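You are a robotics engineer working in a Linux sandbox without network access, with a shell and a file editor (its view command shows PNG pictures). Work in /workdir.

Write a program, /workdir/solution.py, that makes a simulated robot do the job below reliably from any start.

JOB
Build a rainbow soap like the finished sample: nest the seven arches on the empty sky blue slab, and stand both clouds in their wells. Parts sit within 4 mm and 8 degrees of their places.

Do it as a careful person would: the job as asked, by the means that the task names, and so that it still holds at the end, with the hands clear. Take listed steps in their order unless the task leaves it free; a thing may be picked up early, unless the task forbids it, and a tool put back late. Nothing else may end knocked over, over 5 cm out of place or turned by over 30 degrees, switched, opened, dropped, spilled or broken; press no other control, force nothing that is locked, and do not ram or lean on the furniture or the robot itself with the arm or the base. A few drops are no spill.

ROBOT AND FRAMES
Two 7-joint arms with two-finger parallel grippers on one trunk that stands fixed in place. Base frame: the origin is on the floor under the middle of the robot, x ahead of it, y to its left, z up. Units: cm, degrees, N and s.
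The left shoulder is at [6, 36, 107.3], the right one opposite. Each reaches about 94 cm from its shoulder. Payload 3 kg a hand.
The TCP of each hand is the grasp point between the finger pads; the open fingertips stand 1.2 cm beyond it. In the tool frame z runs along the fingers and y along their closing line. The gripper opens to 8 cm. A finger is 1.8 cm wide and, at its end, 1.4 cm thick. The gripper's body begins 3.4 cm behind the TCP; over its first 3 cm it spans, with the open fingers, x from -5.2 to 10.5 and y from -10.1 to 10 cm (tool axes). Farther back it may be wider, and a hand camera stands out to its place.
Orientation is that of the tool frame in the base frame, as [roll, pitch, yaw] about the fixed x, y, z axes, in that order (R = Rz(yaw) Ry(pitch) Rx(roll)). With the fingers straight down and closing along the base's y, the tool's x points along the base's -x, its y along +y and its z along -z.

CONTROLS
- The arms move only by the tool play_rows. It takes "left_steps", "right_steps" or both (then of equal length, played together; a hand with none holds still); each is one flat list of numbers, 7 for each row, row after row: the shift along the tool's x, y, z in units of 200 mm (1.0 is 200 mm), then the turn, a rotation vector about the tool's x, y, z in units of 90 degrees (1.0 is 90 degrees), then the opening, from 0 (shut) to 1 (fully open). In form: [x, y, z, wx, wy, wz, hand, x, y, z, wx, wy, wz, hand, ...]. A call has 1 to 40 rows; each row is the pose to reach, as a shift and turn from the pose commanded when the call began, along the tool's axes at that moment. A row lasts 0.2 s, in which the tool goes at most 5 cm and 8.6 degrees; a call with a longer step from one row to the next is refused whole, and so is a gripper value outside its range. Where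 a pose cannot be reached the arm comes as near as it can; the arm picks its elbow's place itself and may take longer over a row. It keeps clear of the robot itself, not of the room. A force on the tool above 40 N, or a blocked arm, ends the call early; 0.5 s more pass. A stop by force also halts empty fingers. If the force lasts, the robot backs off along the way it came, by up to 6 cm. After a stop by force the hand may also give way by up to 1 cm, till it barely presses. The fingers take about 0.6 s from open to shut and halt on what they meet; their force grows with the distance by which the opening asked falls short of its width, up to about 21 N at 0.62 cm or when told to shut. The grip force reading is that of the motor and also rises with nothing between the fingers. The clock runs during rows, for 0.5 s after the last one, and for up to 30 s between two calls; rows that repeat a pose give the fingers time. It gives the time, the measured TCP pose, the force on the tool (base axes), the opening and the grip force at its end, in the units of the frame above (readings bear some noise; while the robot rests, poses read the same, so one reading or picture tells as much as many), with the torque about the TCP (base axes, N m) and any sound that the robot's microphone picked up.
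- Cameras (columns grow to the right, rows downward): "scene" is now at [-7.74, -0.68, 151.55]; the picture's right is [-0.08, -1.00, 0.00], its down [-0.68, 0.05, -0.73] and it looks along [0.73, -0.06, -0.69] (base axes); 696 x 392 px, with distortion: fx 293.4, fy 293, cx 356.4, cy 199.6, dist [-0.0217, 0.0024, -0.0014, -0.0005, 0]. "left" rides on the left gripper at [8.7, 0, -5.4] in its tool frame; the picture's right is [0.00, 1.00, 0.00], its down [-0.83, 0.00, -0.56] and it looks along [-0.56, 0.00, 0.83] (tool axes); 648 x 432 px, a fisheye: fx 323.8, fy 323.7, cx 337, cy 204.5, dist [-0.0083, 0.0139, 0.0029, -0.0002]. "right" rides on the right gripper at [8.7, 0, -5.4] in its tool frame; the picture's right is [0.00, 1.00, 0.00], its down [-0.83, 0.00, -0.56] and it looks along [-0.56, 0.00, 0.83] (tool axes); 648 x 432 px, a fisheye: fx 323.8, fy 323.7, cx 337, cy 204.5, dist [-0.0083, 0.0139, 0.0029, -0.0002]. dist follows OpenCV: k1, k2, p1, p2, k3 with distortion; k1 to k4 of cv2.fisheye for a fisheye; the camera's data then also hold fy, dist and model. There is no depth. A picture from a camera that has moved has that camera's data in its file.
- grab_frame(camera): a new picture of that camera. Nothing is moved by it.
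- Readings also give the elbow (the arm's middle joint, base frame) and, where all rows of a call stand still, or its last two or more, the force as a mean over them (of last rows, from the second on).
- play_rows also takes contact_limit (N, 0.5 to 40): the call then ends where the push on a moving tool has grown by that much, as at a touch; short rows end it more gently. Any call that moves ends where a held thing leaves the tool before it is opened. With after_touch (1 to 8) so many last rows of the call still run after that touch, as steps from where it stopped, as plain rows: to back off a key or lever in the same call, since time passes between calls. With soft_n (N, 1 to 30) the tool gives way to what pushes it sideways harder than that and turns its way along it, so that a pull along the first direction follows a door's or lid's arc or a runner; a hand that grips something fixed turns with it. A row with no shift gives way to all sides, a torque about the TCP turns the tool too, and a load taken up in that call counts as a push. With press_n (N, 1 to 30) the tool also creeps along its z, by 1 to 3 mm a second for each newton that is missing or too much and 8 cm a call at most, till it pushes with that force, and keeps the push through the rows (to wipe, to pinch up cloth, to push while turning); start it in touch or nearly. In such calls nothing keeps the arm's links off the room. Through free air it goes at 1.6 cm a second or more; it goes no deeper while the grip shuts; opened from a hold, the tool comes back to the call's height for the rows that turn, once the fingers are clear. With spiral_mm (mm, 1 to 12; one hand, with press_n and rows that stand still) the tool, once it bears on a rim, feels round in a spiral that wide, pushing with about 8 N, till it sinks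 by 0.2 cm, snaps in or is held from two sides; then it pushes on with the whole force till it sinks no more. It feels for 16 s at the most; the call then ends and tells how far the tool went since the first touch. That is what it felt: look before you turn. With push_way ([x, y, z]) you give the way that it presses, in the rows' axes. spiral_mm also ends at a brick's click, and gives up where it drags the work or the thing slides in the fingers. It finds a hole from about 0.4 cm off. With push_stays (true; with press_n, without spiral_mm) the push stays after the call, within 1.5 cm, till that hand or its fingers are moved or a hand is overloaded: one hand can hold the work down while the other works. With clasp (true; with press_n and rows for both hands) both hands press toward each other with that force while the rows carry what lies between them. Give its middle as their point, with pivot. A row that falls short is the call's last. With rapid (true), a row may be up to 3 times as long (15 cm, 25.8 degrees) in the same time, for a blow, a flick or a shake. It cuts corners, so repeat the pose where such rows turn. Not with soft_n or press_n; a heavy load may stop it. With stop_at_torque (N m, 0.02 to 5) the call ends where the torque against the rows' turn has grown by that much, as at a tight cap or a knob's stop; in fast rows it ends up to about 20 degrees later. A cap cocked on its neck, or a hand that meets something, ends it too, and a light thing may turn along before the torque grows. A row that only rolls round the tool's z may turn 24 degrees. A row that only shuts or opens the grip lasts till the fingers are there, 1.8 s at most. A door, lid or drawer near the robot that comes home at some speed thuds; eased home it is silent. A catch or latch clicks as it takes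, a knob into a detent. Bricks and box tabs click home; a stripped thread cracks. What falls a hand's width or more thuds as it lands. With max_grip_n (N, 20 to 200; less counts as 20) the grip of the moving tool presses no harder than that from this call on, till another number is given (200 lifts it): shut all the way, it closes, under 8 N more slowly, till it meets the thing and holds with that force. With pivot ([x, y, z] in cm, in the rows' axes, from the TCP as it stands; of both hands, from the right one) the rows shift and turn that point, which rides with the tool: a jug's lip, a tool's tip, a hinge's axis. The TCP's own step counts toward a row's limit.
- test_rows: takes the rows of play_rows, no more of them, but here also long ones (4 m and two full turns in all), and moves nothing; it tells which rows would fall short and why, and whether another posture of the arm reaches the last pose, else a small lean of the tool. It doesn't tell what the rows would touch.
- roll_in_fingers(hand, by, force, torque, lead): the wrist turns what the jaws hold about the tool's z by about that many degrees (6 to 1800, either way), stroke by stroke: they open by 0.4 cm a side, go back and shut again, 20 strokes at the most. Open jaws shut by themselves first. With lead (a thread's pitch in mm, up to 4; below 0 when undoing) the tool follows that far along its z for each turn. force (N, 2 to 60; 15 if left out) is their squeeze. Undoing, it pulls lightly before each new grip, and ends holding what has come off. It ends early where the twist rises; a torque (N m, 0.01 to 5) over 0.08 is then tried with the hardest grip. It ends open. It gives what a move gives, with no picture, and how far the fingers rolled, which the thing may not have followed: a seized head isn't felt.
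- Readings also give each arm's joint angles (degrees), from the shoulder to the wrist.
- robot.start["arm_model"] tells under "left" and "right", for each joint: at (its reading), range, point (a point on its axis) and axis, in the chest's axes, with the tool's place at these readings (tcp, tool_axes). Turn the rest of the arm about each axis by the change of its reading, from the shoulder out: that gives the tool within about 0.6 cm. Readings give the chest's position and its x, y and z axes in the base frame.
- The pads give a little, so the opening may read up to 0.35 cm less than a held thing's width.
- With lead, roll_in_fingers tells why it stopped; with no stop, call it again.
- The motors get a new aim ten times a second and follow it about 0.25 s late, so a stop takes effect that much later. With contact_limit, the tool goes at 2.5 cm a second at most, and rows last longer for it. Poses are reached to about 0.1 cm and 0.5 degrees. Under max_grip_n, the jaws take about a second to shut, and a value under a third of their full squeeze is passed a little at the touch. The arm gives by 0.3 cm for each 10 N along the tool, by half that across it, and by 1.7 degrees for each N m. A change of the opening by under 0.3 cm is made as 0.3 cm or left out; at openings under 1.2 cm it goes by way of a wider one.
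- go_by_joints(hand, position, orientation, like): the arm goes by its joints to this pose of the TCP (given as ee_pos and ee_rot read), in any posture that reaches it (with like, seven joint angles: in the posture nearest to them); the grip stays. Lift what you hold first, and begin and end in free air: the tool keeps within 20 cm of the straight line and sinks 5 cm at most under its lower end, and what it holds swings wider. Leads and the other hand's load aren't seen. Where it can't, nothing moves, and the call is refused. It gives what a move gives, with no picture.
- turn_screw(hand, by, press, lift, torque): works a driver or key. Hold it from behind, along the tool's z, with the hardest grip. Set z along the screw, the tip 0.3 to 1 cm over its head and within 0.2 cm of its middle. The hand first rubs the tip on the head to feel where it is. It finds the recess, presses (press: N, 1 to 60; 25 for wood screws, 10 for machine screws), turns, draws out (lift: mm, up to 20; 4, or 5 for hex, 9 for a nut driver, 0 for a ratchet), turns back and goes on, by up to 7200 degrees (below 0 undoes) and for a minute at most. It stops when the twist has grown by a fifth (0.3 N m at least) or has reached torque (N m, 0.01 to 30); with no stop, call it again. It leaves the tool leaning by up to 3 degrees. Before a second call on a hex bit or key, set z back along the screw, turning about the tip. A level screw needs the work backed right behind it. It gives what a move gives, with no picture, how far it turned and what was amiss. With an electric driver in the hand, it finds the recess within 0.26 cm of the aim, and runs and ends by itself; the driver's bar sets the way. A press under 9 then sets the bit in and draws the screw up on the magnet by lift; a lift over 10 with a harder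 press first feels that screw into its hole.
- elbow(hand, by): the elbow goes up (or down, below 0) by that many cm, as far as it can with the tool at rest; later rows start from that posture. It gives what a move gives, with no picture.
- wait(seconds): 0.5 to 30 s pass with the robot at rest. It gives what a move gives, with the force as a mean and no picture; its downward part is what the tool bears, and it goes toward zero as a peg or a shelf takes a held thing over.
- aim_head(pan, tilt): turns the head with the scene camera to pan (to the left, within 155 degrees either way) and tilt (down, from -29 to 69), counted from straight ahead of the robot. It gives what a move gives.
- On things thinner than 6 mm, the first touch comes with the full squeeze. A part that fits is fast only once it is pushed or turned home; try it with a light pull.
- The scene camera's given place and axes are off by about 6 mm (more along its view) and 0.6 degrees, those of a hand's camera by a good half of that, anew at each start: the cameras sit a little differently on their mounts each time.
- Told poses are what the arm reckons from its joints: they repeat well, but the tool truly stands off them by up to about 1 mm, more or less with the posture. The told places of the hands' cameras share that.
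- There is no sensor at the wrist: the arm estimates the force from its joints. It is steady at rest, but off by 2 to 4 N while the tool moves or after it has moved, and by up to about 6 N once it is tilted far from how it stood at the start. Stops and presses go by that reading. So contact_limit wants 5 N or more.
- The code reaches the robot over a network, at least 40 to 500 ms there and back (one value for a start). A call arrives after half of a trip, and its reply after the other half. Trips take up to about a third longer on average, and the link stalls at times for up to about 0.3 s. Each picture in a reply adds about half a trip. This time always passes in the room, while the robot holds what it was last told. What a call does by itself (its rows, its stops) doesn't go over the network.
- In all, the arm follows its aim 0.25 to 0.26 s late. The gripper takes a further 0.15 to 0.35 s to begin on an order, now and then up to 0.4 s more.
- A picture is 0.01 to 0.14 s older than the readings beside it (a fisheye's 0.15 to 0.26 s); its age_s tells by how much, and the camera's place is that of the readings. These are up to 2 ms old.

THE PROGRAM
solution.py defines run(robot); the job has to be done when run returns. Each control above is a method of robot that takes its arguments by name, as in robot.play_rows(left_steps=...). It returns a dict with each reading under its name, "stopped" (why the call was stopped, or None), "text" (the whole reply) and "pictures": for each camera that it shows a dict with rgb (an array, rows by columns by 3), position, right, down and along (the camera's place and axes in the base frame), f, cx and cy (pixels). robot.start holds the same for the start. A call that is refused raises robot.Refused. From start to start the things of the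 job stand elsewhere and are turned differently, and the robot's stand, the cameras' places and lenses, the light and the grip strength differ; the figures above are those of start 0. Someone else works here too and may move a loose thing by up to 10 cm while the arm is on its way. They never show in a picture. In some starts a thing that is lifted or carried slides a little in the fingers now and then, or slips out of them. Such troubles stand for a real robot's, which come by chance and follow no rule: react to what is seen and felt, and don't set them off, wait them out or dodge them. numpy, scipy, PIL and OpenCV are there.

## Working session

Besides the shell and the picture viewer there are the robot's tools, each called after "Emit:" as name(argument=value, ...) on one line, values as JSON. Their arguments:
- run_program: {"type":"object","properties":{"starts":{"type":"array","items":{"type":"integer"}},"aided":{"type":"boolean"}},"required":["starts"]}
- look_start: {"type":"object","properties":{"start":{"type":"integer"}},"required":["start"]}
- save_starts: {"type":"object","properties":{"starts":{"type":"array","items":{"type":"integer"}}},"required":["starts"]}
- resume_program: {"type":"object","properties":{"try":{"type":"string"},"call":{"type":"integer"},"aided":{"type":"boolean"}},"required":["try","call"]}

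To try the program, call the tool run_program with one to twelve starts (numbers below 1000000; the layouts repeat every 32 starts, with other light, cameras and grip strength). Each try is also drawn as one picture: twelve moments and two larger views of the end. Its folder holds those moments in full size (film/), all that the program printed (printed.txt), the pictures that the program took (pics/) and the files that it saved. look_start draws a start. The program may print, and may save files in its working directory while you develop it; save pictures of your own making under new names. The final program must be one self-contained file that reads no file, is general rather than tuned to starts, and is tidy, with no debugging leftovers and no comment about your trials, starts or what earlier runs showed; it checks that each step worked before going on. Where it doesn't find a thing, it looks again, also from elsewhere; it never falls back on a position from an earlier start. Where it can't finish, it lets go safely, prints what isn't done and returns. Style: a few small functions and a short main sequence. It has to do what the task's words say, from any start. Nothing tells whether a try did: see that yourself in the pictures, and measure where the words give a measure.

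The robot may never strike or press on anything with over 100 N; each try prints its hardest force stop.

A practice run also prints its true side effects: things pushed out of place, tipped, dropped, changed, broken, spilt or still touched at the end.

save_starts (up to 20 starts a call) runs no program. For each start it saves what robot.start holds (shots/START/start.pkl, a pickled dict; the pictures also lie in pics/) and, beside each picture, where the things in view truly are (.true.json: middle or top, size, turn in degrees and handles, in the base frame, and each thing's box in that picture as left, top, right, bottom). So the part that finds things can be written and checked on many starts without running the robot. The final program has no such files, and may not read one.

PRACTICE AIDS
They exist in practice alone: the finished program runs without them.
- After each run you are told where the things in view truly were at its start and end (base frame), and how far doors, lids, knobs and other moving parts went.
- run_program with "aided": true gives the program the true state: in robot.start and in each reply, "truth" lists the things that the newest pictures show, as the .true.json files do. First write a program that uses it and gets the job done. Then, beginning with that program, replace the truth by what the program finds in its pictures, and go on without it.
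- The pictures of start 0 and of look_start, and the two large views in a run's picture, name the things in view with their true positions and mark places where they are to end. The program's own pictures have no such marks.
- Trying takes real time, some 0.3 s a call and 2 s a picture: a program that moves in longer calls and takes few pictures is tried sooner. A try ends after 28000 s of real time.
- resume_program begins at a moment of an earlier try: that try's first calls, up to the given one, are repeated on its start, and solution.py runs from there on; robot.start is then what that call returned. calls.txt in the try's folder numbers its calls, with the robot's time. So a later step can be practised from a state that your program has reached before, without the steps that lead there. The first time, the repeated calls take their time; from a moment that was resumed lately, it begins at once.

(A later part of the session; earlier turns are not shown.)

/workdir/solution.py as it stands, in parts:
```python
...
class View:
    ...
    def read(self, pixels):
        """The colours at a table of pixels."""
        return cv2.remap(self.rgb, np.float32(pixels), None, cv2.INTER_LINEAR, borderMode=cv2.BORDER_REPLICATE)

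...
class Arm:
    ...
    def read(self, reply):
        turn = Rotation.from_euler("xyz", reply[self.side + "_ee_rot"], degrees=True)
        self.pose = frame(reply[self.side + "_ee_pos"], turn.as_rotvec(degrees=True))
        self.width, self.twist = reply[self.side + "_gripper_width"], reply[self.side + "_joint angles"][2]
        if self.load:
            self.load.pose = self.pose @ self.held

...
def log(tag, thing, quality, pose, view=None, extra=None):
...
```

```bash
cd /workdir; cat src/f_work.py; cat tail.py; cat mktumble.sh; cat dev.py; cat sv.py
```

```text
# ---------------------------------------------------------------- handling

def take(bench, part, route):
    """Pick the part up, measuring it from above and again just over it."""
    arm, grip = route.arm, route.grip
    part.pose, part.tries = part.pose @ route.start_facing, part.tries + 1
    arm.grip(grip.width + SPARE)
    bench.travel(arm, part.pose @ grip.pose)
    view = arm.look()
    locate(bench, part, view)
    check_neighbours(bench, view, part)
    if risk(bench, arm, part.pose @ grip.pose, arm.opening - 0.2, bench.others(part), 0.3) == np.inf:
        raise Trouble(f"the {part.name} needs another grip")
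    clearance = part.points()[:, 2].max() + 1.2 - apply(part.pose @ grip.pose, TIP * Z)[2]
    arm.ease(bench.above(arm, part.pose @ grip.pose), raised(part.pose @ grip.pose, clearance))
    locate(bench, part, arm.look(), 0.28)
    arm.ease(raised(part.pose @ grip.pose, clearance - 0.8), part.pose @ grip.pose)
    arm.grip(0)
    if abs(arm.width - grip.width + 0.1) > 0.4:
        arm.grip(grip.width + SPARE)
        raise Trouble(f"the fingers missed the {part.name}")
    off = offset(grip.pose, inv(part.pose) @ arm.pose) * (1, 0, 1, 0, 1, 0)     # the pads square the rest up
    arm.load, arm.held, arm.hold = part, inv(grip.pose @ frame(off[:3], off[3:])), grip
    log("taken", part, 0, arm.pose @ arm.held, None, (arm.side, arm.width))


def check_load(bench, arm, view):
    """Measure how far the part has slid in the fingers."""
    part, axes = arm.load, arm.pose[:3, :3]
    freedom = (0.5, 0.05, 0.5, 0.5, 0 if part.radius else 3, 0.5)
    quality, pose = best_of(fit(part, [view], bench.others(part), freedom, reaches, axes) for reaches in (FINE, COARSE))
    slid = (pose - part.pose)[:3, 3] @ axes * (1, 0, 1)
    log("load", part, quality, pose, view, np.r_[slid, offset(part.pose, pose)[3:]])
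    if quality > GOOD:
        arm.held = frame(slid) @ arm.held
        part.pose = arm.pose @ arm.held


def seat(bench, arm, facing):
    """Set the held part into its seat, let go and see that it sits."""
    part, slab = arm.load, bench.slab

    def tool(pose):
        return slab.pose @ pose @ facing @ inv(arm.held)

    def look():
        view = arm.look()
        check_load(bench, arm, view)
        locate(bench, slab, view)
        return view

    bench.travel(arm, tool(part.seat))
    check_neighbours(bench, look(), part, slab)
    arm.ease(bench.above(arm, tool(part.seat)), tool(part.seat @ frame((0, 0 if part.radius else -0.3, 2.2))))
    look()
    path = [tool(pose) for pose in part.way_in(apply(inv(slab.pose), arm.shoulder))]
    arm.ease(path[0])
    arm.ease(*(pose for pose in path[1:] for _ in range(3)), step=0.3)
    log("seated", part, 0, part.pose, None, offset(path[-1], arm.pose))
    arm.let_go()
    view = arm.look()
    locate(bench, slab, view, 0.28)
    verify(bench, part, [view], 0.12 if part.radius and part.tries < 3 else 0.25)


def verify(bench, part, views, highest):
    """Mark the part as placed if it is seen to sit in its seat."""
    bench.mark(part, False)
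    place = bench.slab.pose @ part.seat
    freedom = (0.5, 0.5, 0.3, 5, 0 if part.radius else 3, 5)
    quality, part.pose = best_of(fit(part.at(place), views, bench.others(part), freedom, reaches, place[:3, :3])
                                 for reaches in (FINE[1:], FINE, COARSE[1:]))
    log("verify", part, quality, part.pose, views[0], offset(place, part.pose))
    if quality < GOOD:
        part.lose()
    if quality < GOOD or not part.sits(bench.slab, highest):
        raise Trouble(f"the {part.name} does not sit in its seat")
    bench.mark(part, True)


def set_down(bench, arm, goal):
    """Stand the held part on the table."""
    bench.travel(arm, goal @ arm.hold.tilt @ inv(arm.held))
    check_load(bench, arm, arm.look())
    tool = goal @ arm.hold.tilt @ inv(arm.held)
    arm.ease(bench.above(arm, tool), tool)
    arm.load.pose = goal
    arm.let_go()


def put_aside(bench):
    """Empty the fingers, if they hold a part, onto a free spot."""
    for arm in [arm for arm in bench.arms if arm.load]:
        part, grasp = arm.load, arm.hold.tilt @ inv(arm.held)
        goals = [spot @ rest @ facing for spot in islice(free_spots(bench, part), 40)
                 for rest, facing in product((frame(), part.on_face), FACINGS)]
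        risks = [risk(bench, arm, goal @ grasp, arm.hold.width + LET_GO, bench.others(part)) for goal in goals]
        if min(risks, default=np.inf) == np.inf:
            raise Trouble(f"there is no free spot for the {part.name}")
        set_down(bench, arm, goals[np.argmin(risks)])


def shift(bench, part, avoid=()):
    """Move the part to a free spot. Tells whether there was a way to do that."""
    for goal, route in shifts(bench, part, avoid):
        log("shift", part, 0, goal, None, (round(float(route.risk), 2), route.arm.side, round(route.grip.cost * 40)))
        take(bench, part, route)
        set_down(bench, route.arm, goal @ route.goal_facing)
        return True
    return False


def slide(bench, thing, way, tools, opening):
    """Slide a thing over the table with the fingertips."""
    arm, tool = safest_stroke(bench, thing, way, tools, opening)
    log("slide", thing, 0, thing.pose, None, way)
    arm.grip(opening)
    bench.travel(arm, thing.pose @ tool)
    locate(bench, thing, arm.look())
    arm.ease(bench.above(arm, thing.pose @ tool), thing.pose @ tool)
    goal, thing.pose, play = frame(way) @ thing.pose, None, 0.1 * opening * way / norm(way)
    arm.ease(frame(way + play) @ arm.aim, step=0.4)
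    arm.ease(frame(-0.4 * play) @ arm.aim, raised(arm.aim, 4))
    thing.pose = goal
    locate(bench, thing, arm.look())


def make_way(bench, part, avoid=()):
    """Shift the part. If it is hemmed in, shift a neighbour that is in the hand's way, or drag it clear."""
    if shift(bench, part, avoid):
        return
    loose = [other for other in bench.others(part) if other in bench.parts]
    hands = [Thing("hand", None, hand_shape(route.grip.width + SPARE), part.pose @ route.start_facing @ route.grip.pose)
             for route in holds(bench, part.pose, part.grips, bench.others(*bench.parts))]
    in_the_way = {hand: [other for other in loose if hand.gap([other]) < 0.2] for hand in hands}
    for hand in sorted(hands, key=lambda hand: len(in_the_way[hand]))[:3]:
        if any(shift(bench, other, [hand, *avoid]) for other in in_the_way[hand]):
            return
    slide(bench, part, plan_drag(bench, part), presses(part), 0)


def pull_slab(bench):
    """Clear the way, hook two fingertips into the recess and draw the empty slab nearer."""
    pull, swept = plan_pull(bench)
    log("pull", bench.slab, 0, None, None, pull)
    for _ in range(15):
        in_the_way = [part for part in bench.others() if part in bench.parts and part.gap(swept) < 2.2]
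        if not in_the_way:
            return slide(bench, bench.slab, pull, hooks(bench.slab), HOOK)
        make_way(bench, in_the_way[-1], swept)
    raise Trouble("the slab's way cannot be cleared")


def add(bench, part):
    """Bring one part to its seat, by way of a free spot if need be."""
    if part.pose is None:
        raise Trouble(f"the {part.name} was not found")
    for _ in range(5):
        ways = routes_to_seat(bench, part, part.pose)
        log("routes", part, len(ways), None, None, [(round(float(r.risk), 2), r.arm.side, round(r.grip.cost * 40)) for r in ways[:2]])
        if ways:
            route = choose(part, ways)
            take(bench, part, route)
            return seat(bench, route.arm, route.goal_facing)
        make_way(bench, part)
    raise Trouble(f"there is no way to bring the {part.name} to its seat")


def clear_slab(bench):
    """Take off the slab whatever has fallen on it, unless it is the next part and fell into its seat."""
    waiting = [part for part in bench.parts if not part.placed]
    for part in waiting[::-1]:
        if part.pose is None and part.was_lost:
            raise Trouble(f"the {part.name} was not found")
        if part is waiting[0] and part.pose is not None and part.sits(bench.slab, 0.1):
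            bench.mark(part, True)
        elif part.pose is not None and bench.slab.covers(part.points() * (1, 1, 0) + bench.table * Z).any():
            make_way(bench, part, [bench.slab])


def review(bench):
    """Look the soap over. The outermost arch can only sit well if those within it do."""
    placed, slab = bench.placed(), bench.slab
    if placed:
        views = bench.look_around(bench.free_arms(slab.middle())[-1], slab.middle())
        quality, slab.pose = fit(slab, views, bench.others(slab))
        if quality < GOOD:
            slab.pose = None
            raise Trouble("the slab is not where it was")
        for part in placed[:len(RADII)][-1:] + placed[len(RADII):]:
            verify(bench, part, views, 0.25)


def build(bench):
    """Take stock, add whatever is still lacking, and look the result over."""
    survey(bench)
    put_aside(bench)
    clear_slab(bench)
    review(bench)
    if not bench.placed() and not within_reach(bench, bench.slab.pose, 1):
        pull_slab(bench)
    for part in bench.parts:
        if not part.placed:
            add(bench, part)
    review(bench)


def leave(bench):
    """Lower and release what is still held, clear the hands and tell what is not done."""
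    for arm in bench.arms:
        with suppress(Trouble):
            if arm.load:
                drop = arm.load.points()[:, 2].min() - bench.table
                arm.move(raised(arm.aim, -drop), step=0.5, contact_limit=TOUCH)
                arm.let_go()
        bench.park(arm)
    for part in bench.parts:
        if not part.placed:
            print(f"Not done: the {part.name} is not in its place.")


def run(robot):
    bench = Bench(robot)
    for _ in range(ATTEMPTS):
        try:
            build(bench)
            break
        except (Trouble, robot.Refused) as trouble:
            print(f"Trouble: {trouble}.")
    leave(bench)


# ================= development only
import pickle as _pickle, time as _time
_L = dict(views=[], log=[], truth=[], t0=_time.process_time(), time=0)
_T = []
_print = print
def print(*a):
    s = ' '.join(map(str, a)); _T.append('%5.0f ## ' % _L['time'] + s); _print('%.0f' % _L['time'], s[:150])
def _f(a): return '[' + ' '.join('%.2f' % v for v in a) + ']'
def log(tag, thing, quality, pose, view=None, extra=None):
    s = '%5.0f %s %s q%.2f' % (_L['time'], tag, thing.name, quality)
    if pose is not None:
        c = apply(pose, np.array([0, 0, 1.1 if thing.name == 'slab' else thing.shape.middle[2]])); y = np.degrees(np.arctan2(pose[1, 0], pose[0, 0]))
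        s += ' %s %.1f' % (_f(pose[:3, 3]), y)
        key = dict(slab='slab', sample='finished', cloud='cloud').get(thing.name, thing.colour + ' soap arch')
        T = [t for t in _L['truth'] if key in t['name']]
        if T and tag != 'seated':
            t = min(T, key=lambda t: norm(t['centre'] - c))
            s += ' err %s %.1f tilt %s' % (_f(c - t['centre']), (y - t['yaw'] + 90) % 180 - 90, t['tilt'])
    if extra is not None: s += ' ' + (_f(extra) if isinstance(extra, np.ndarray) else str(extra))
    if view is not None: s += ' v%d' % view.n
    _T.append(s)
    _L['log'].append((tag, thing.name, quality, pose, getattr(view, 'n', None)))
class _Robot:
    def __init__(s, r): s.r = r; s.start = r.start; s.Refused = r.Refused
    def __getattr__(s, k):
        def f(**a):
            r = getattr(s.r, k)(**a)
            if r.get('truth') and k == 'grab_frame':
                names = {t['name'] for t in r['truth']}
                _L['truth'] = [t for t in _L['truth'] if t['name'] not in names] + r['truth']
            _L['time'] = r.get('time', _L['time'])
            if k == 'play_rows':
                for sd in ('left', 'right'):
                    _L[sd] = r[sd + '_joint angles']; _L['elbow'] = min(_L.get('elbow', 999), r[sd + '_elbow'][2])
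                side = 'left' if 'left_steps' in a else 'right'; _L['force'] = np.array(r[side + '_ft_force'])
                if 'contact_limit' in a and norm(_L['force']) > 6: _T.append('%5.0f force %s' % (_L['time'], _f(_L['force'])))
            if r.get('stopped'): print('   STOP', r['stopped'][:75], _f(_L['force']))
            for line in r.get('text', '').split('\n'):
                if k != 'elbow' and ('sound' in line or 'reach' in line): print('   TEXT', line[:200])
            return r
        return f
_look = Arm.look
def _look2(arm):
    v = _look(arm); v.n = len(_L['views'])
    _L['views'].append(dict(side=arm.side, tool=v.tool, opening=v.opening, mount=arm.mount, balance=arm.balance, truth=_L['truth'], held=arm.held if arm.load else None, load=arm.load and arm.load.name,
                            lens={k: (cv2.imencode('.png', x)[1] if k == 'rgb' else x) for k, x in v.lens.items()}))
    return v
Arm.look = _look2
_run = run
def run(robot):
    try:
        _run(_Robot(robot))
    finally:
        print('cpu', round(_time.process_time() - _L['t0']), 'elbow', _L.get('elbow'), [round(a) for sd in ('left', 'right') for a in _L.get(sd, [])])
        open('log.txt', 'w').write('\n'.join(_T) + '\n')
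        _pickle.dump(dict(views=_L['views'], log=_L['log']), open('log.pkl', 'wb'))
#!/bin/bash
cd /workdir; (cat src/*.py tail.py; echo "PLAN = $1"; cat exp_tumble.py) > solution.py
import pickle,glob,sys,json
def log(*a,**k): pass
exec(''.join(open(f).read() for f in sorted(glob.glob('/workdir/src/*.py'))))
np.set_printoptions(precision=2,suppress=True,linewidth=200)
NOM=frame((8.66,0,-5.39))@np.block([[Rotation.from_euler('xyz',[-34.2,0,90],degrees=True).as_matrix(),np.zeros((3,1))],[np.zeros((1,3)),1]])
class FA:
    def __init__(s,side='right'): s.mount=NOM.copy(); s.balance=np.ones(3); s.side=side; s.load=None
    def view(s,r,p):
        s.pose=frame(r[s.side+'_ee_pos']); s.pose[:3,:3]=Rotation.from_euler('xyz',r[s.side+'_ee_rot'],degrees=True).as_matrix(); s.width=r[s.side+'_gripper_width']
        return View(s,p)
class Run:
    def __init__(s,d): s.d=pickle.load(open(f'/workdir/runs/{d}/log.pkl','rb'))
    def view(s,n):
        d=s.d['views'][n]; a=FA(d['side']); a.mount,a.balance,a.pose,a.width=d['mount'],d['balance'],d['tool'],d['opening']
        if n<2:
            e=[e for e in s.d['views'][2:] if e['side']==d['side']]
            if e: a.mount,a.balance=e[0]['mount'],e[0]['balance']
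        v=View(a,{**d['lens'],'rgb':cv2.imdecode(d['lens']['rgb'],1)}); v.truth=d['truth']; v.n=n; v.d=d; return v
    def things(s,n):
        return [mk(name,pose) for tag,name,q,pose,k in s.d['log'] if k==n and pose is not None]
def mk(name,pose=None):
    t=Thing('slab','sky',slab_shape()) if name=='slab' else Part('white',WELLS[0]) if name=='cloud' else Part(name.split()[0],RECESS)
    t.pose=pose; return t
def draw(view,things,others=(),reach=0.1,k=2):
    im=cv2.resize(view.lens['rgb'][:,:,::-1].copy(),None,fx=k,fy=k,interpolation=cv2.INTER_CUBIC)
    for t in things:
        o=Outline(view,t,[x for x in others if x is not t],reach)
        if not len(o.points): continue
        m=o.misfit(t.pose)*o.reach/3
        for p,e,s in zip(view.project(apply(t.pose,o.points)),m,o.sure):
            cv2.circle(im,tuple(np.int32(((p+.5)*k-.5)*16)),20,(255,255,255) if not s else (0,255,0) if abs(e)<.75 else (0,255,255) if abs(e)<1.5 else (255,0,255),-1,cv2.LINE_AA,4)
    if hasattr(view,'n'): cv2.putText(im,str(view.n),(5,20),0,.7,(255,255,255),2)
    return im
def grid(ims,cols,f='/workdir/v/a.png'):
    ims=list(ims)
    while len(ims)%cols: ims.append(ims[0]*0)
    cv2.imwrite(f,np.vstack([np.hstack(ims[i:i+cols]) for i in range(0,len(ims),cols)]))
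def yaw(p): return np.degrees(np.arctan2(p[1,0],p[0,0]))
# usage: sv.py cols scale run:n,n,n run:n ...
from dev import *
ims=[]
for a in sys.argv[3:]:
    d,ns=a.split(':'); r=Run(d)
    for n in eval(f'[{ns}]'):
        T=r.things(n); ims.append(draw(r.view(n),T,T,k=float(sys.argv[2])))
grid(ims,int(sys.argv[1]))
```

```bash
cd /workdir; cat > mkfinal.sh <<'EOF'
#!/bin/bash
cd /workdir; cat src/*.py | grep -v '^ *log(' > solution.py; python3 -m pyflakes solution.py; python3 -c "import ast;ast.parse(open('solution.py').read())"; wc -l solution.py
EOF
chmod +x mkfinal.sh; cp solution.py tumble_solution.bak; ./mkfinal.sh; grep -n 'log(' solution.py; ls runs | tail -8; cat exp_tumble.py
```

```text
1215 solution.py
464:        score += np.clip(np.log(outer / inner), -0.3, 0.3).mean(1)
024_start18
025_start17
025_start19
025_start21
026_start10
026_start11
027_start10
027_start11


# ================= development only: deliberate tumbles
_seat = seat
def seat(bench, arm, facing):
    part = arm.load; index = bench.parts.index(part)
    if index in PLAN:
        axis, angle = PLAN.pop(index)
        spots = [s for s in islice(free_spots(bench, bench.parts[0]), 1500) if arm.slack(pointing_down(s[:3, 3] + 8 * Z, 0)) > 4]
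        spot = max(spots, key=lambda s: min(bench.room_at(s[None, :3, 3]) - 3, min(norm(o.middle() - s[:3, 3]) - o.shape.radius for o in bench.others(part))))[:3, 3]
        yaw = direction(arm.shoulder, spot)[1]
        tool = pointing_down(spot, yaw, angle) if axis == 'y' else pointing_down(spot, yaw - 90 * arm.sign) @ frame(turn=-arm.sign * angle * X)
        low = min(apply(tool, hand_shape(OPEN).points)[:, 2].min(), apply(tool @ arm.held, part.shape.points)[:, 2].min())
        tool = raised(tool, bench.table + 7 - low)
        bench.travel(arm, tool)
        arm.load = None; arm.grip(6); arm.play([arm.aim] * 5); part.lose()
        raise Trouble(f'TUMBLE {part.name} {axis} at {_f(spot)}')
    return _seat(bench, arm, facing)
python3.13: No module named pyflakes
```

Emit:
run_program(starts=[13])

```text
start 13: the program ran to its end; ended at 490 s after 232 calls; force stops 0; side effects: none; picture: runs/028_start13/film.png
truly, at the start (base frame, cm): sky blue soap slab middle [85.2, -8.7, 77.1], turned -87.0 degrees; purple soap arch middle [84.5, -28.0, 76.7], turned 35.0 degrees; blue soap arch middle [76.2, 1.1, 77.0], turned -90.0 degrees; teal soap arch middle [76.6, -25.8, 77.4], turned -133.0 degrees; green soap arch middle [68.7, 4.0, 77.7], turned -52.0 degrees; yellow soap arch middle [70.0, -27.5, 78.0], turned -86.0 degrees; orange soap arch middle [67.4, -13.1, 78.4], turned -83.0 degrees; red soap arch middle [70.4, 21.0, 78.7], turned -78.0 degrees; soap cloud middle [77.4, -13.9, 77.3], turned -117.0 degrees; soap cloud middle [74.2, -7.5, 77.3], turned 131.0 degrees; sample sign middle [77.2, 10.1, 77.1], turned -101.0 degrees
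truly, at the end (base frame, cm): sky blue soap slab middle [78.3, -10.7, 77.1], turned -86.0 degrees; blue soap arch middle [79.6, -10.6, 78.4], turned 94.0 degrees; teal soap arch middle [79.5, -10.6, 78.8], turned -86.0 degrees; green soap arch middle [79.5, -10.6, 79.1], turned -86.0 degrees; yellow soap arch middle [79.6, -10.6, 79.4], turned -86.0 degrees; orange soap arch middle [79.6, -10.6, 79.8], turned -86.0 degrees; red soap arch middle [79.6, -10.6, 80.1], turned -86.0 degrees; soap cloud middle [76.5, -14.5, 78.7], turned -85.0 degrees; soap cloud middle [76.0, -7.1, 78.7], turned 94.0 degrees
```

View /workdir/runs/028_start13/film.png

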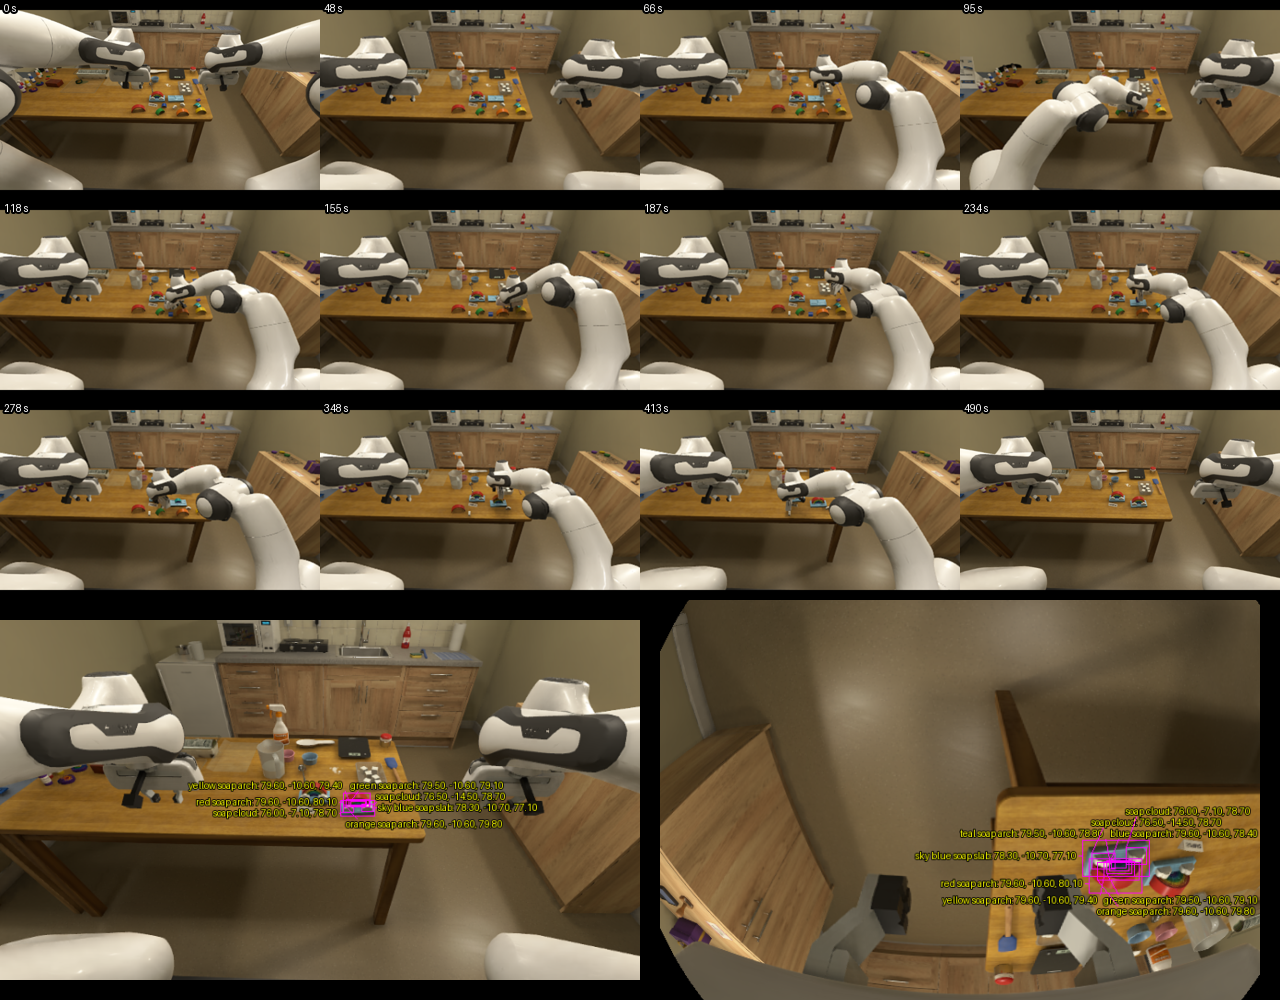

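```bash
cd /workdir; cp solution.py solution_fallback1.py; cat runs/028_start13/printed.txt; cat runs/027_start10/log.txt | cut -c1-190 | head -150
```

```text
    6 search sample q0.58 [74.30 9.55 75.54] -90.1 err [0.10 0.05 -0.48] -0.1 tilt 0 [0.0, 0.37]
    6 search slab q0.68 [73.93 -10.60 75.65] 79.0 err [0.03 -0.10 -0.35] 0.0 tilt 0 [0.13, 0.19]
    6 search cloud q0.90 [72.82 22.67 75.65] 35.2 err [0.02 0.17 -0.32] 0.2 tilt 0 [0.56, 0.88]
    6 search cloud q0.88 [74.43 -21.52 75.65] -15.9 err [0.33 -0.22 -0.32] 0.1 tilt 0 [0.54, 0.56]
    6 search red arch q0.73 [57.63 14.81 75.65] 88.2 err [-0.17 0.11 -0.37] 0.2 tilt 0 []
    6 search orange arch q0.87 [57.33 -11.22 75.65] 124.7 err [-0.07 -0.12 -0.40] -0.3 tilt 0 [0.07, 0.13]
    6 search yellow arch q0.77 [58.47 -28.48 75.65] 101.7 err [-0.13 -0.28 -0.33] 0.7 tilt 0 []
    6 search green arch q0.86 [58.72 1.74 75.65] 94.9 err [-0.08 0.04 -0.36] -0.1 tilt 0 [0.12]
    6 search teal arch q0.91 [65.91 -26.34 75.65] 22.0 err [0.01 -0.24 -0.39] -0.0 tilt 0 []
    6 search blue arch q0.96 [66.04 2.20 75.65] 84.4 err [-0.06 -0.00 -0.32] -0.6 tilt 0 []
    6 search purple arch q0.97 [65.42 -13.24 75.65] 7.3 err [-0.08 -0.14 -0.35] 0.3 tilt 0 []
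   44 inspect slab q0.95 [74.01 -10.47 76.11] -101.2 err [0.11 0.03 0.11] -0.2 tilt 0 left v3
   64 inspect slab q0.95 [73.82 -10.53 75.93] -101.1 err [-0.08 -0.03 -0.07] -0.1 tilt 0 right v6
   64 routes purple arch q3.00 [(0.93, 'right', 0), (1.49, 'right', 8)]
   72 locate purple arch q0.94 [65.34 -13.20 76.02] 6.9 err [-0.16 -0.10 0.02] -0.1 tilt 0 v8
   72 share teal arch q0.67 (1.0,) v8
   76 locate purple arch q0.83 [65.38 -13.19 76.02] 6.7 err [-0.12 -0.09 0.02] -0.3 tilt 0 v9
   80 taken purple arch q0.00 [65.38 -13.16 76.02] 6.9 err [-0.12 -0.07 0.02] -0.1 tilt 0 ('right', 3.37)
   92 ## Trouble: TUMBLE purple arch x at [61.00 -20.00 76.02].
  101 search purple arch q0.96 [60.54 -21.17 76.02] 121.1 err [-0.16 -0.07 0.02] -0.9 tilt 0 []
  101 routes purple arch q3.00 [(1.18, 'right', 0), (1.64, 'right', 8)]
  116 locate purple arch q0.97 [60.61 -21.23 76.02] 121.9 err [-0.09 -0.13 0.02] -0.1 tilt 0 v12
  119 locate purple arch q0.94 [60.64 -21.22 76.02] 121.8 err [-0.06 -0.12 0.02] -0.2 tilt 0 v13
  124 taken purple arch q0.00 [60.63 -21.22 76.02] 122.1 err [-0.07 -0.12 0.02] 0.1 tilt 0 ('right', 3.37)
  126 load purple arch q0.94 [74.99 -10.60 83.64] 78.9 err [-0.01 0.00 -0.16] -0.1 tilt 0 [-0.12 0.00 0.11 -0.08 0.00 0.03] v14
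  126 locate slab q0.92 [73.85 -10.58 76.02] -101.0 err [-0.05 -0.08 0.02] -0.0 tilt 0 v14
  130 load purple arch q0.76 [74.96 -10.88 79.68] 78.9 err [-0.04 -0.07 -0.02] -0.1 tilt 0 [0.06 0.00 -0.07 -0.06 -0.00 0.01] v15
  130 locate slab q0.99 [73.84 -10.59 76.02] -101.1 err [-0.06 -0.09 0.02] -0.1 tilt 0 v15
  136 seated purple arch q0.00 [74.93 -10.83 77.41] 79.1 [0.02 -0.05 -0.02 0.20 0.20 -0.16]
  139 locate slab q0.96 [73.72 -10.64 76.02] -101.1 err [-0.08 -0.04 0.02] -0.1 tilt 0 v16
  139 verify purple arch q0.96 [74.91 -10.82 77.30] -100.8 err [-0.08 -0.02 -0.10] 0.2 tilt 0 [-0.05 0.02 -0.11 -0.39 0.00 0.22] v16
  139 routes blue arch q7.00 [(1.13, 'right', 0), (1.32, 'right', 8)]
  144 locate blue arch q0.90 [66.06 2.11 76.02] 85.2 err [-0.04 -0.09 0.05] 0.2 tilt 0 v17
  147 locate blue arch q0.82 [66.09 2.09 76.02] 84.4 err [-0.01 -0.11 0.05] -0.6 tilt 0 v18
  151 taken blue arch q0.00 [66.07 2.10 76.02] 84.4 err [-0.02 -0.10 0.05] -0.6 tilt 0 ('right', 3.37)
  154 load blue arch q0.83 [74.89 -10.75 83.64] 79.0 err [-0.02 0.05 -0.13] -0.0 tilt 0 [-0.10 0.00 0.12 -0.04 0.00 0.07] v19
  154 locate slab q0.94 [73.68 -10.57 76.02] -101.2 err [-0.12 0.03 0.02] -0.2 tilt 0 v19
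  157 load blue arch q0.86 [74.82 -10.80 79.59] 79.1 err [0.02 0.00 -0.18] 0.1 tilt 0 [-0.02 0.00 0.01 -0.11 -0.00 0.24] v20
  157 locate slab q0.95 [73.72 -10.65 76.02] -101.1 err [-0.08 -0.05 0.02] -0.1 tilt 0 v20
  164 seated blue arch q0.00 [74.77 -10.86 77.35] 78.9 [0.01 0.01 0.04 0.10 -0.00 -0.03]
  167 locate slab q0.96 [73.54 -10.62 76.02] -100.8 err [-0.06 -0.02 0.02] 0.2 tilt 0 v21
  167 verify blue arch q0.98 [74.73 -10.86 77.25] -100.8 err [-0.07 0.04 -0.12] 0.2 tilt 0 [0.01 0.02 -0.16 -0.34 0.00 0.08] v21
  167 routes teal arch q8.00 [(1.05, 'right', 0), (1.24, 'right', 8)]
  171 locate teal arch q0.81 [65.78 -26.15 76.02] 21.6 err [-0.12 -0.05 -0.02] -0.4 tilt 0 v22
  174 locate teal arch q0.79 [65.79 -26.15 76.02] 21.9 err [-0.11 -0.05 -0.02] -0.1 tilt 0 v23
  178 taken teal arch q0.00 [65.78 -26.13 76.02] 22.1 err [-0.11 -0.03 -0.02] 0.1 tilt 0 ('right', 3.37)
  189 ## Trouble: TUMBLE teal arch x at [63.00 -20.00 76.02].
  199 search teal arch q0.50 [70.05 -19.31 76.02] 148.1 err [0.35 -0.31 0.08] 1.1 tilt 171 []
  204 search teal arch q0.76 [70.03 -19.28 76.02] 147.6 err [0.33 -0.28 0.08] 0.6 tilt 171 []
  211 search teal arch q0.42 [69.71 -19.03 76.02] 146.9 err [0.01 -0.03 0.08] -0.1 tilt 171 []
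  230 seek teal arch q0.82 [69.89 -19.08 78.54] 147.0 err [0.01 0.01 -0.10] 0.0 tilt 171 (np.float64(0.82),) v31
  230 shift cloud q0.00 [63.00 -4.00 76.02] 45.0 err [-11.30 17.40 -0.06] 61.0 tilt 0 (0.08, 'right', 0)
  244 locate cloud q0.72 [74.64 -21.52 76.02] -16.1 err [0.34 -0.12 -0.06] -0.1 tilt 0 v33
  248 locate cloud q0.94 [74.16 -21.41 76.02] -16.2 err [-0.14 -0.01 -0.06] -0.2 tilt 0 v34
  252 taken cloud q0.00 [74.17 -21.38 76.02] -16.1 err [-0.13 0.01 -0.06] -0.1 tilt 0 ('right', 1.36)
  255 load cloud q0.87 [62.97 -4.07 83.78] 44.9 err [-0.04 -0.09 0.00] -0.1 tilt 0 [-0.03 -0.00 -0.05 0.09 -0.99 0.04] v35
  273 settle  q0.07 [0.02 0.06 -0.03 0.20 0.20 -0.31]
  273 verify blue arch q0.99 [74.73 -10.90 77.24] -101.1 err [-0.07 -0.00 -0.13] -0.1 tilt 0 [0.06 0.05 -0.16 -0.12 -0.00 -0.11] v36
  273 routes teal arch q0.00 []
  273 shift teal arch q0.00 [65.96 -22.96 77.72] -135.0 err [-4.70 -3.00 0.42] 78.0 tilt 171 (5.59, 'right', 192)
  281 locate teal arch q0.98 [69.90 -19.05 78.54] -32.7 err [0.02 0.04 -0.10] 0.3 tilt 171 v39
  284 locate teal arch q0.85 [69.94 -19.02 78.54] -33.0 err [0.06 0.07 -0.10] 0.0 tilt 171 v40
  288 taken teal arch q0.00 [69.97 -19.04 78.54] -33.0 err [0.09 0.04 -0.11] -0.0 tilt 171 ('right', 5.38)
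  296 settle teal arch q0.05 [-0.04 0.00 -0.03 0.34 0.13 -0.23]
  296 load teal arch q0.18 [66.05 -23.07 85.54] -135.4 err [-0.00 -0.10 -0.06] 0.6 tilt 91 [0.03 -0.00 -0.13 0.00 -0.85 -0.49] v41
  303 routes teal arch q0.00 []
  303 shift teal arch q0.00 [63.00 -20.00 76.02] 45.0 err [-2.10 2.00 -8.22] 1.0 tilt 91 (4.04, 'right', 82)
  307 ##    TEXT right hand out of reach, approached as far as the arm can: row 6 (row 6: the arm is stretched; short by 0.2 cm and 4.0 degrees)
  312 ## Trouble: the right hand did not get there.
  326 settle  q0.12 [0.11 -0.04 -0.02 0.20 -0.10 -0.28]
  329 settle  q0.06 [0.04 0.02 -0.04 -0.30 0.30 0.02]
  334 verify blue arch q0.96 [74.70 -10.91 77.27] -101.1 err [-0.08 -0.02 -0.10] -0.1 tilt 0 [0.08 0.04 -0.14 -0.61 0.00 -0.08] v44
  334 routes teal arch q0.00 []
  334 shift teal arch q0.00 [63.00 -20.00 76.02] 45.0 err [-2.20 2.10 -0.32] 1.0 tilt 90 (4.04, 'right', 82)
  340 locate teal arch q0.35 [65.85 -22.76 77.72] 53.1 err [-0.44 0.15 0.02] 9.1 tilt 90 v47
  340 ## Trouble: the teal arch is not where it was.
  350 search teal arch q0.33 [65.77 -23.02 76.02] 72.2 err [0.57 -0.92 -0.32] 28.2 tilt 90 []
  355 search teal arch q0.29 [65.10 -22.74 76.02] 60.0 err [-0.10 -0.64 -0.32] 16.0 tilt 90 []
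  361 search teal arch q0.27 [65.70 -21.48 76.02] 60.4 err [0.50 0.62 -0.32] 16.4 tilt 90 []
  370 settle  q0.07 [0.04 0.00 -0.05 0.10 0.20 -0.34]
  377 seek teal arch q0.67 [66.07 -23.06 77.54] -136.0 err [-0.07 0.02 -0.16] 0.0 tilt 90 (np.float64(0.83),) v55
  394 verify blue arch q0.97 [74.75 -10.91 77.25] -101.4 err [-0.06 -0.01 -0.12] -0.4 tilt 0 [0.06 0.06 -0.16 0.35 0.00 -0.43] v57
  394 routes teal arch q0.00 []
  394 shift teal arch q0.00 [63.00 -20.00 76.02] 45.0 err [-2.20 2.10 -0.32] 1.0 tilt 90 (4.22, 'right', 82)
  400 locate teal arch q0.42 [66.08 -23.12 77.54] 43.6 err [-0.06 -0.03 -0.16] -0.4 tilt 90 v60
  400 ## Trouble: the teal arch is not where it was.
  410 search teal arch q0.25 [65.32 -22.58 76.02] 58.5 err [0.12 -0.48 -0.32] 14.5 tilt 90 []
  415 search teal arch q0.31 [65.16 -22.68 76.02] 60.1 err [-0.04 -0.58 -0.32] 16.1 tilt 90 []
  421 search teal arch q0.25 [65.75 -21.47 76.02] 59.5 err [0.55 0.63 -0.32] 15.5 tilt 90 []
  437 seek teal arch q0.68 [66.06 -23.07 77.55] -135.9 err [-0.09 0.01 -0.14] 0.1 tilt 90 (np.float64(0.84),) v68
  455 settle  q0.14 [-0.07 0.10 -0.07 -0.00 -0.20 -0.20]
  455 verify blue arch q0.96 [74.70 -10.91 77.26] -101.2 err [-0.10 -0.01 -0.11] -0.2 tilt 0 [0.08 0.05 -0.15 0.01 0.00 -0.25] v70
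  455 routes teal arch q0.00 []
  455 shift teal arch q0.00 [63.00 -20.00 76.02] 45.0 err [-2.20 2.10 -0.32] 1.0 tilt 90 (4.17, 'right', 82)
  460 locate teal arch q0.41 [66.07 -23.10 77.55] 43.7 err [-0.07 -0.02 -0.14] -0.3 tilt 90 v73
  460 ## Trouble: the teal arch is not where it was.
  470 search teal arch q0.26 [65.38 -22.73 76.02] 61.8 err [0.18 -0.63 -0.32] 17.8 tilt 90 []
  475 search teal arch q0.32 [65.15 -22.71 76.02] 60.7 err [-0.05 -0.61 -0.32] 16.7 tilt 90 []
  482 search teal arch q0.26 [65.72 -21.44 76.02] 60.4 err [0.52 0.66 -0.32] 16.4 tilt 90 []
  490 settle  q0.12 [0.04 -0.09 -0.07 0.40 -0.00 -0.24]
  497 seek teal arch q0.67 [66.06 -23.05 77.54] -136.2 err [-0.08 0.03 -0.15] -0.2 tilt 90 (np.float64(0.83),) v81
  508 settle  q0.10 [0.09 -0.02 -0.03 0.20 0.10 -0.28]
  515 verify blue arch q0.98 [74.73 -10.92 77.26] -101.4 err [-0.06 -0.02 -0.11] -0.4 tilt 0 [0.08 0.04 -0.15 -0.13 0.00 -0.39] v83
  515 routes teal arch q0.00 []
  515 shift teal arch q0.00 [63.00 -20.00 76.02] 45.0 err [-2.20 2.10 -0.32] 1.0 tilt 90 (4.05, 'right', 82)
  520 locate teal arch q0.42 [66.06 -23.13 77.54] 43.9 err [-0.09 -0.05 -0.15] -0.1 tilt 90 v86
  520 ## Trouble: the teal arch is not where it was.
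  530 search teal arch q0.28 [65.36 -22.67 76.02] 60.8 err [0.16 -0.57 -0.32] 16.8 tilt 90 []
  535 search teal arch q0.30 [65.14 -22.65 76.02] 59.4 err [-0.06 -0.55 -0.32] 15.4 tilt 90 []
  542 search teal arch q0.28 [65.70 -21.42 76.02] 60.5 err [0.50 0.68 -0.32] 16.5 tilt 90 []
  557 settle  q0.14 [-0.06 0.08 -0.10 -0.00 0.00 -0.11]
  557 seek teal arch q0.67 [66.07 -23.04 77.52] -135.9 err [-0.08 0.03 -0.17] 0.1 tilt 90 (np.float64(0.84),) v94
  568 settle  q0.13 [0.07 -0.09 -0.07 0.10 -0.20 -0.09]
  572 settle  q0.13 [0.02 0.10 -0.08 0.00 0.20 -0.09]
  575 settle  q0.15 [-0.06 0.10 -0.10 0.10 0.00 0.01]
  575 verify blue arch q0.95 [74.73 -10.93 77.28] -101.4 err [-0.07 -0.02 -0.09] -0.4 tilt 0 [0.09 0.04 -0.13 0.07 0.00 -0.40] v96
  575 routes teal arch q0.00 []
  575 shift teal arch q0.00 [63.00 -20.00 76.02] 45.0 err [-2.20 2.10 -0.32] 1.0 tilt 90 (4.2, 'right', 82)
  580 settle  q0.10 [0.02 0.00 -0.09 -0.06 -0.15 -0.31]
  580 locate teal arch q0.41 [66.08 -23.13 77.52] 43.7 err [-0.06 -0.04 -0.17] -0.3 tilt 90 v99
  580 ## Trouble: the teal arch is not where it was.
  590 search teal arch q0.25 [65.32 -22.68 76.02] 61.7 err [0.12 -0.58 -0.32] 17.7 tilt 90 []
  595 search teal arch q0.30 [65.13 -22.71 76.02] 60.5 err [-0.07 -0.61 -0.32] 16.5 tilt 90 []
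  602 search teal arch q0.24 [65.72 -21.46 76.02] 59.8 err [0.52 0.64 -0.32] 15.8 tilt 90 []
  610 settle  q0.09 [0.04 -0.06 -0.06 -0.00 -0.20 -0.34]
  614 settle  q0.14 [0.09 0.06 -0.08 0.10 0.20 -0.24]
  617 settle  q0.15 [-0.07 0.09 -0.09 -0.10 0.00 -0.24]
  617 seek teal arch q0.68 [66.06 -23.05 77.53] -136.1 err [-0.08 0.03 -0.16] -0.1 tilt 90 (np.float64(0.83),) v107
  631 settle  q0.13 [0.07 0.10 -0.05 0.00 0.10 -0.09]
  634 settle  q0.17 [-0.12 0.10 -0.07 -0.40 0.00 -0.29]
  634 verify blue arch q0.97 [74.72 -10.93 77.27] -101.2 err [-0.08 -0.03 -0.10] -0.2 tilt 0 [0.08 0.05 -0.14 0.18 -0.01 -0.20] v109
  634 routes teal arch q0.00 []
  634 shift teal arch q0.00 [63.00 -20.00 76.02] 45.0 err [-2.20 2.10 -0.32] 1.0 tilt 90 (3.85, 'right', 82)
  640 settle  q0.05 [-0.01 0.00 0.05 0.09 0.00 0.37]
  640 locate teal arch q0.41 [66.08 -23.12 77.53] 44.0 err [-0.06 -0.04 -0.16] -0.0 tilt 90 v112
  640 ## Trouble: the teal arch is not where it was.
  650 search teal arch q0.25 [65.28 -22.65 76.02] 58.2 err [0.08 -0.55 -0.32] 14.2 tilt 90 []
  654 search teal arch q0.30 [65.15 -22.71 76.02] 60.1 err [-0.05 -0.61 -0.32] 16.1 tilt 90 []
  661 search teal arch q0.22 [65.75 -21.44 76.02] 59.6 err [0.55 0.66 -0.32] 15.6 tilt 90 []
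  674 settle  q0.04 [-0.00 -0.03 0.03 0.00 -0.10 0.34]
  678 seek teal arch q0.67 [66.02 -23.07 77.72] -135.9 err [-0.12 0.01 0.02] 0.1 tilt 90 (np.float64(0.83),) v120
  688 settle  q0.13 [-0.11 0.01 0.06 0.00 -0.30 0.21]
  692 settle  q0.08 [-0.03 -0.06 -0.03 0.20 -0.40 0.31]
  695 verify blue arch q0.96 [74.73 -10.93 77.26] -101.0 err [-0.06 -0.03 -0.11] 0.0 tilt 0 [0.08 0.05 -0.15 -0.65 0.00 0.03] v122
  695 routes teal arch q0.00 []
  695 shift teal arch q0.00 [63.00 -20.00 76.02] 45.0 err [-2.20 2.10 -0.32] 1.0 tilt 90 (3.92, 'right', 82)
  701 locate teal arch q0.42 [66.08 -23.13 77.72] 43.1 err [-0.05 -0.03 0.02] -0.9 tilt 90 v125
  701 ## Trouble: the teal arch is not where it was.
  710 search teal arch q0.27 [65.34 -22.66 76.02] 61.6 err [0.14 -0.56 -0.32] 17.6 tilt 90 []
  715 search teal arch q0.30 [65.11 -22.67 76.02] 58.7 err [-0.09 -0.57 -0.32] 14.7 tilt 90 []
```

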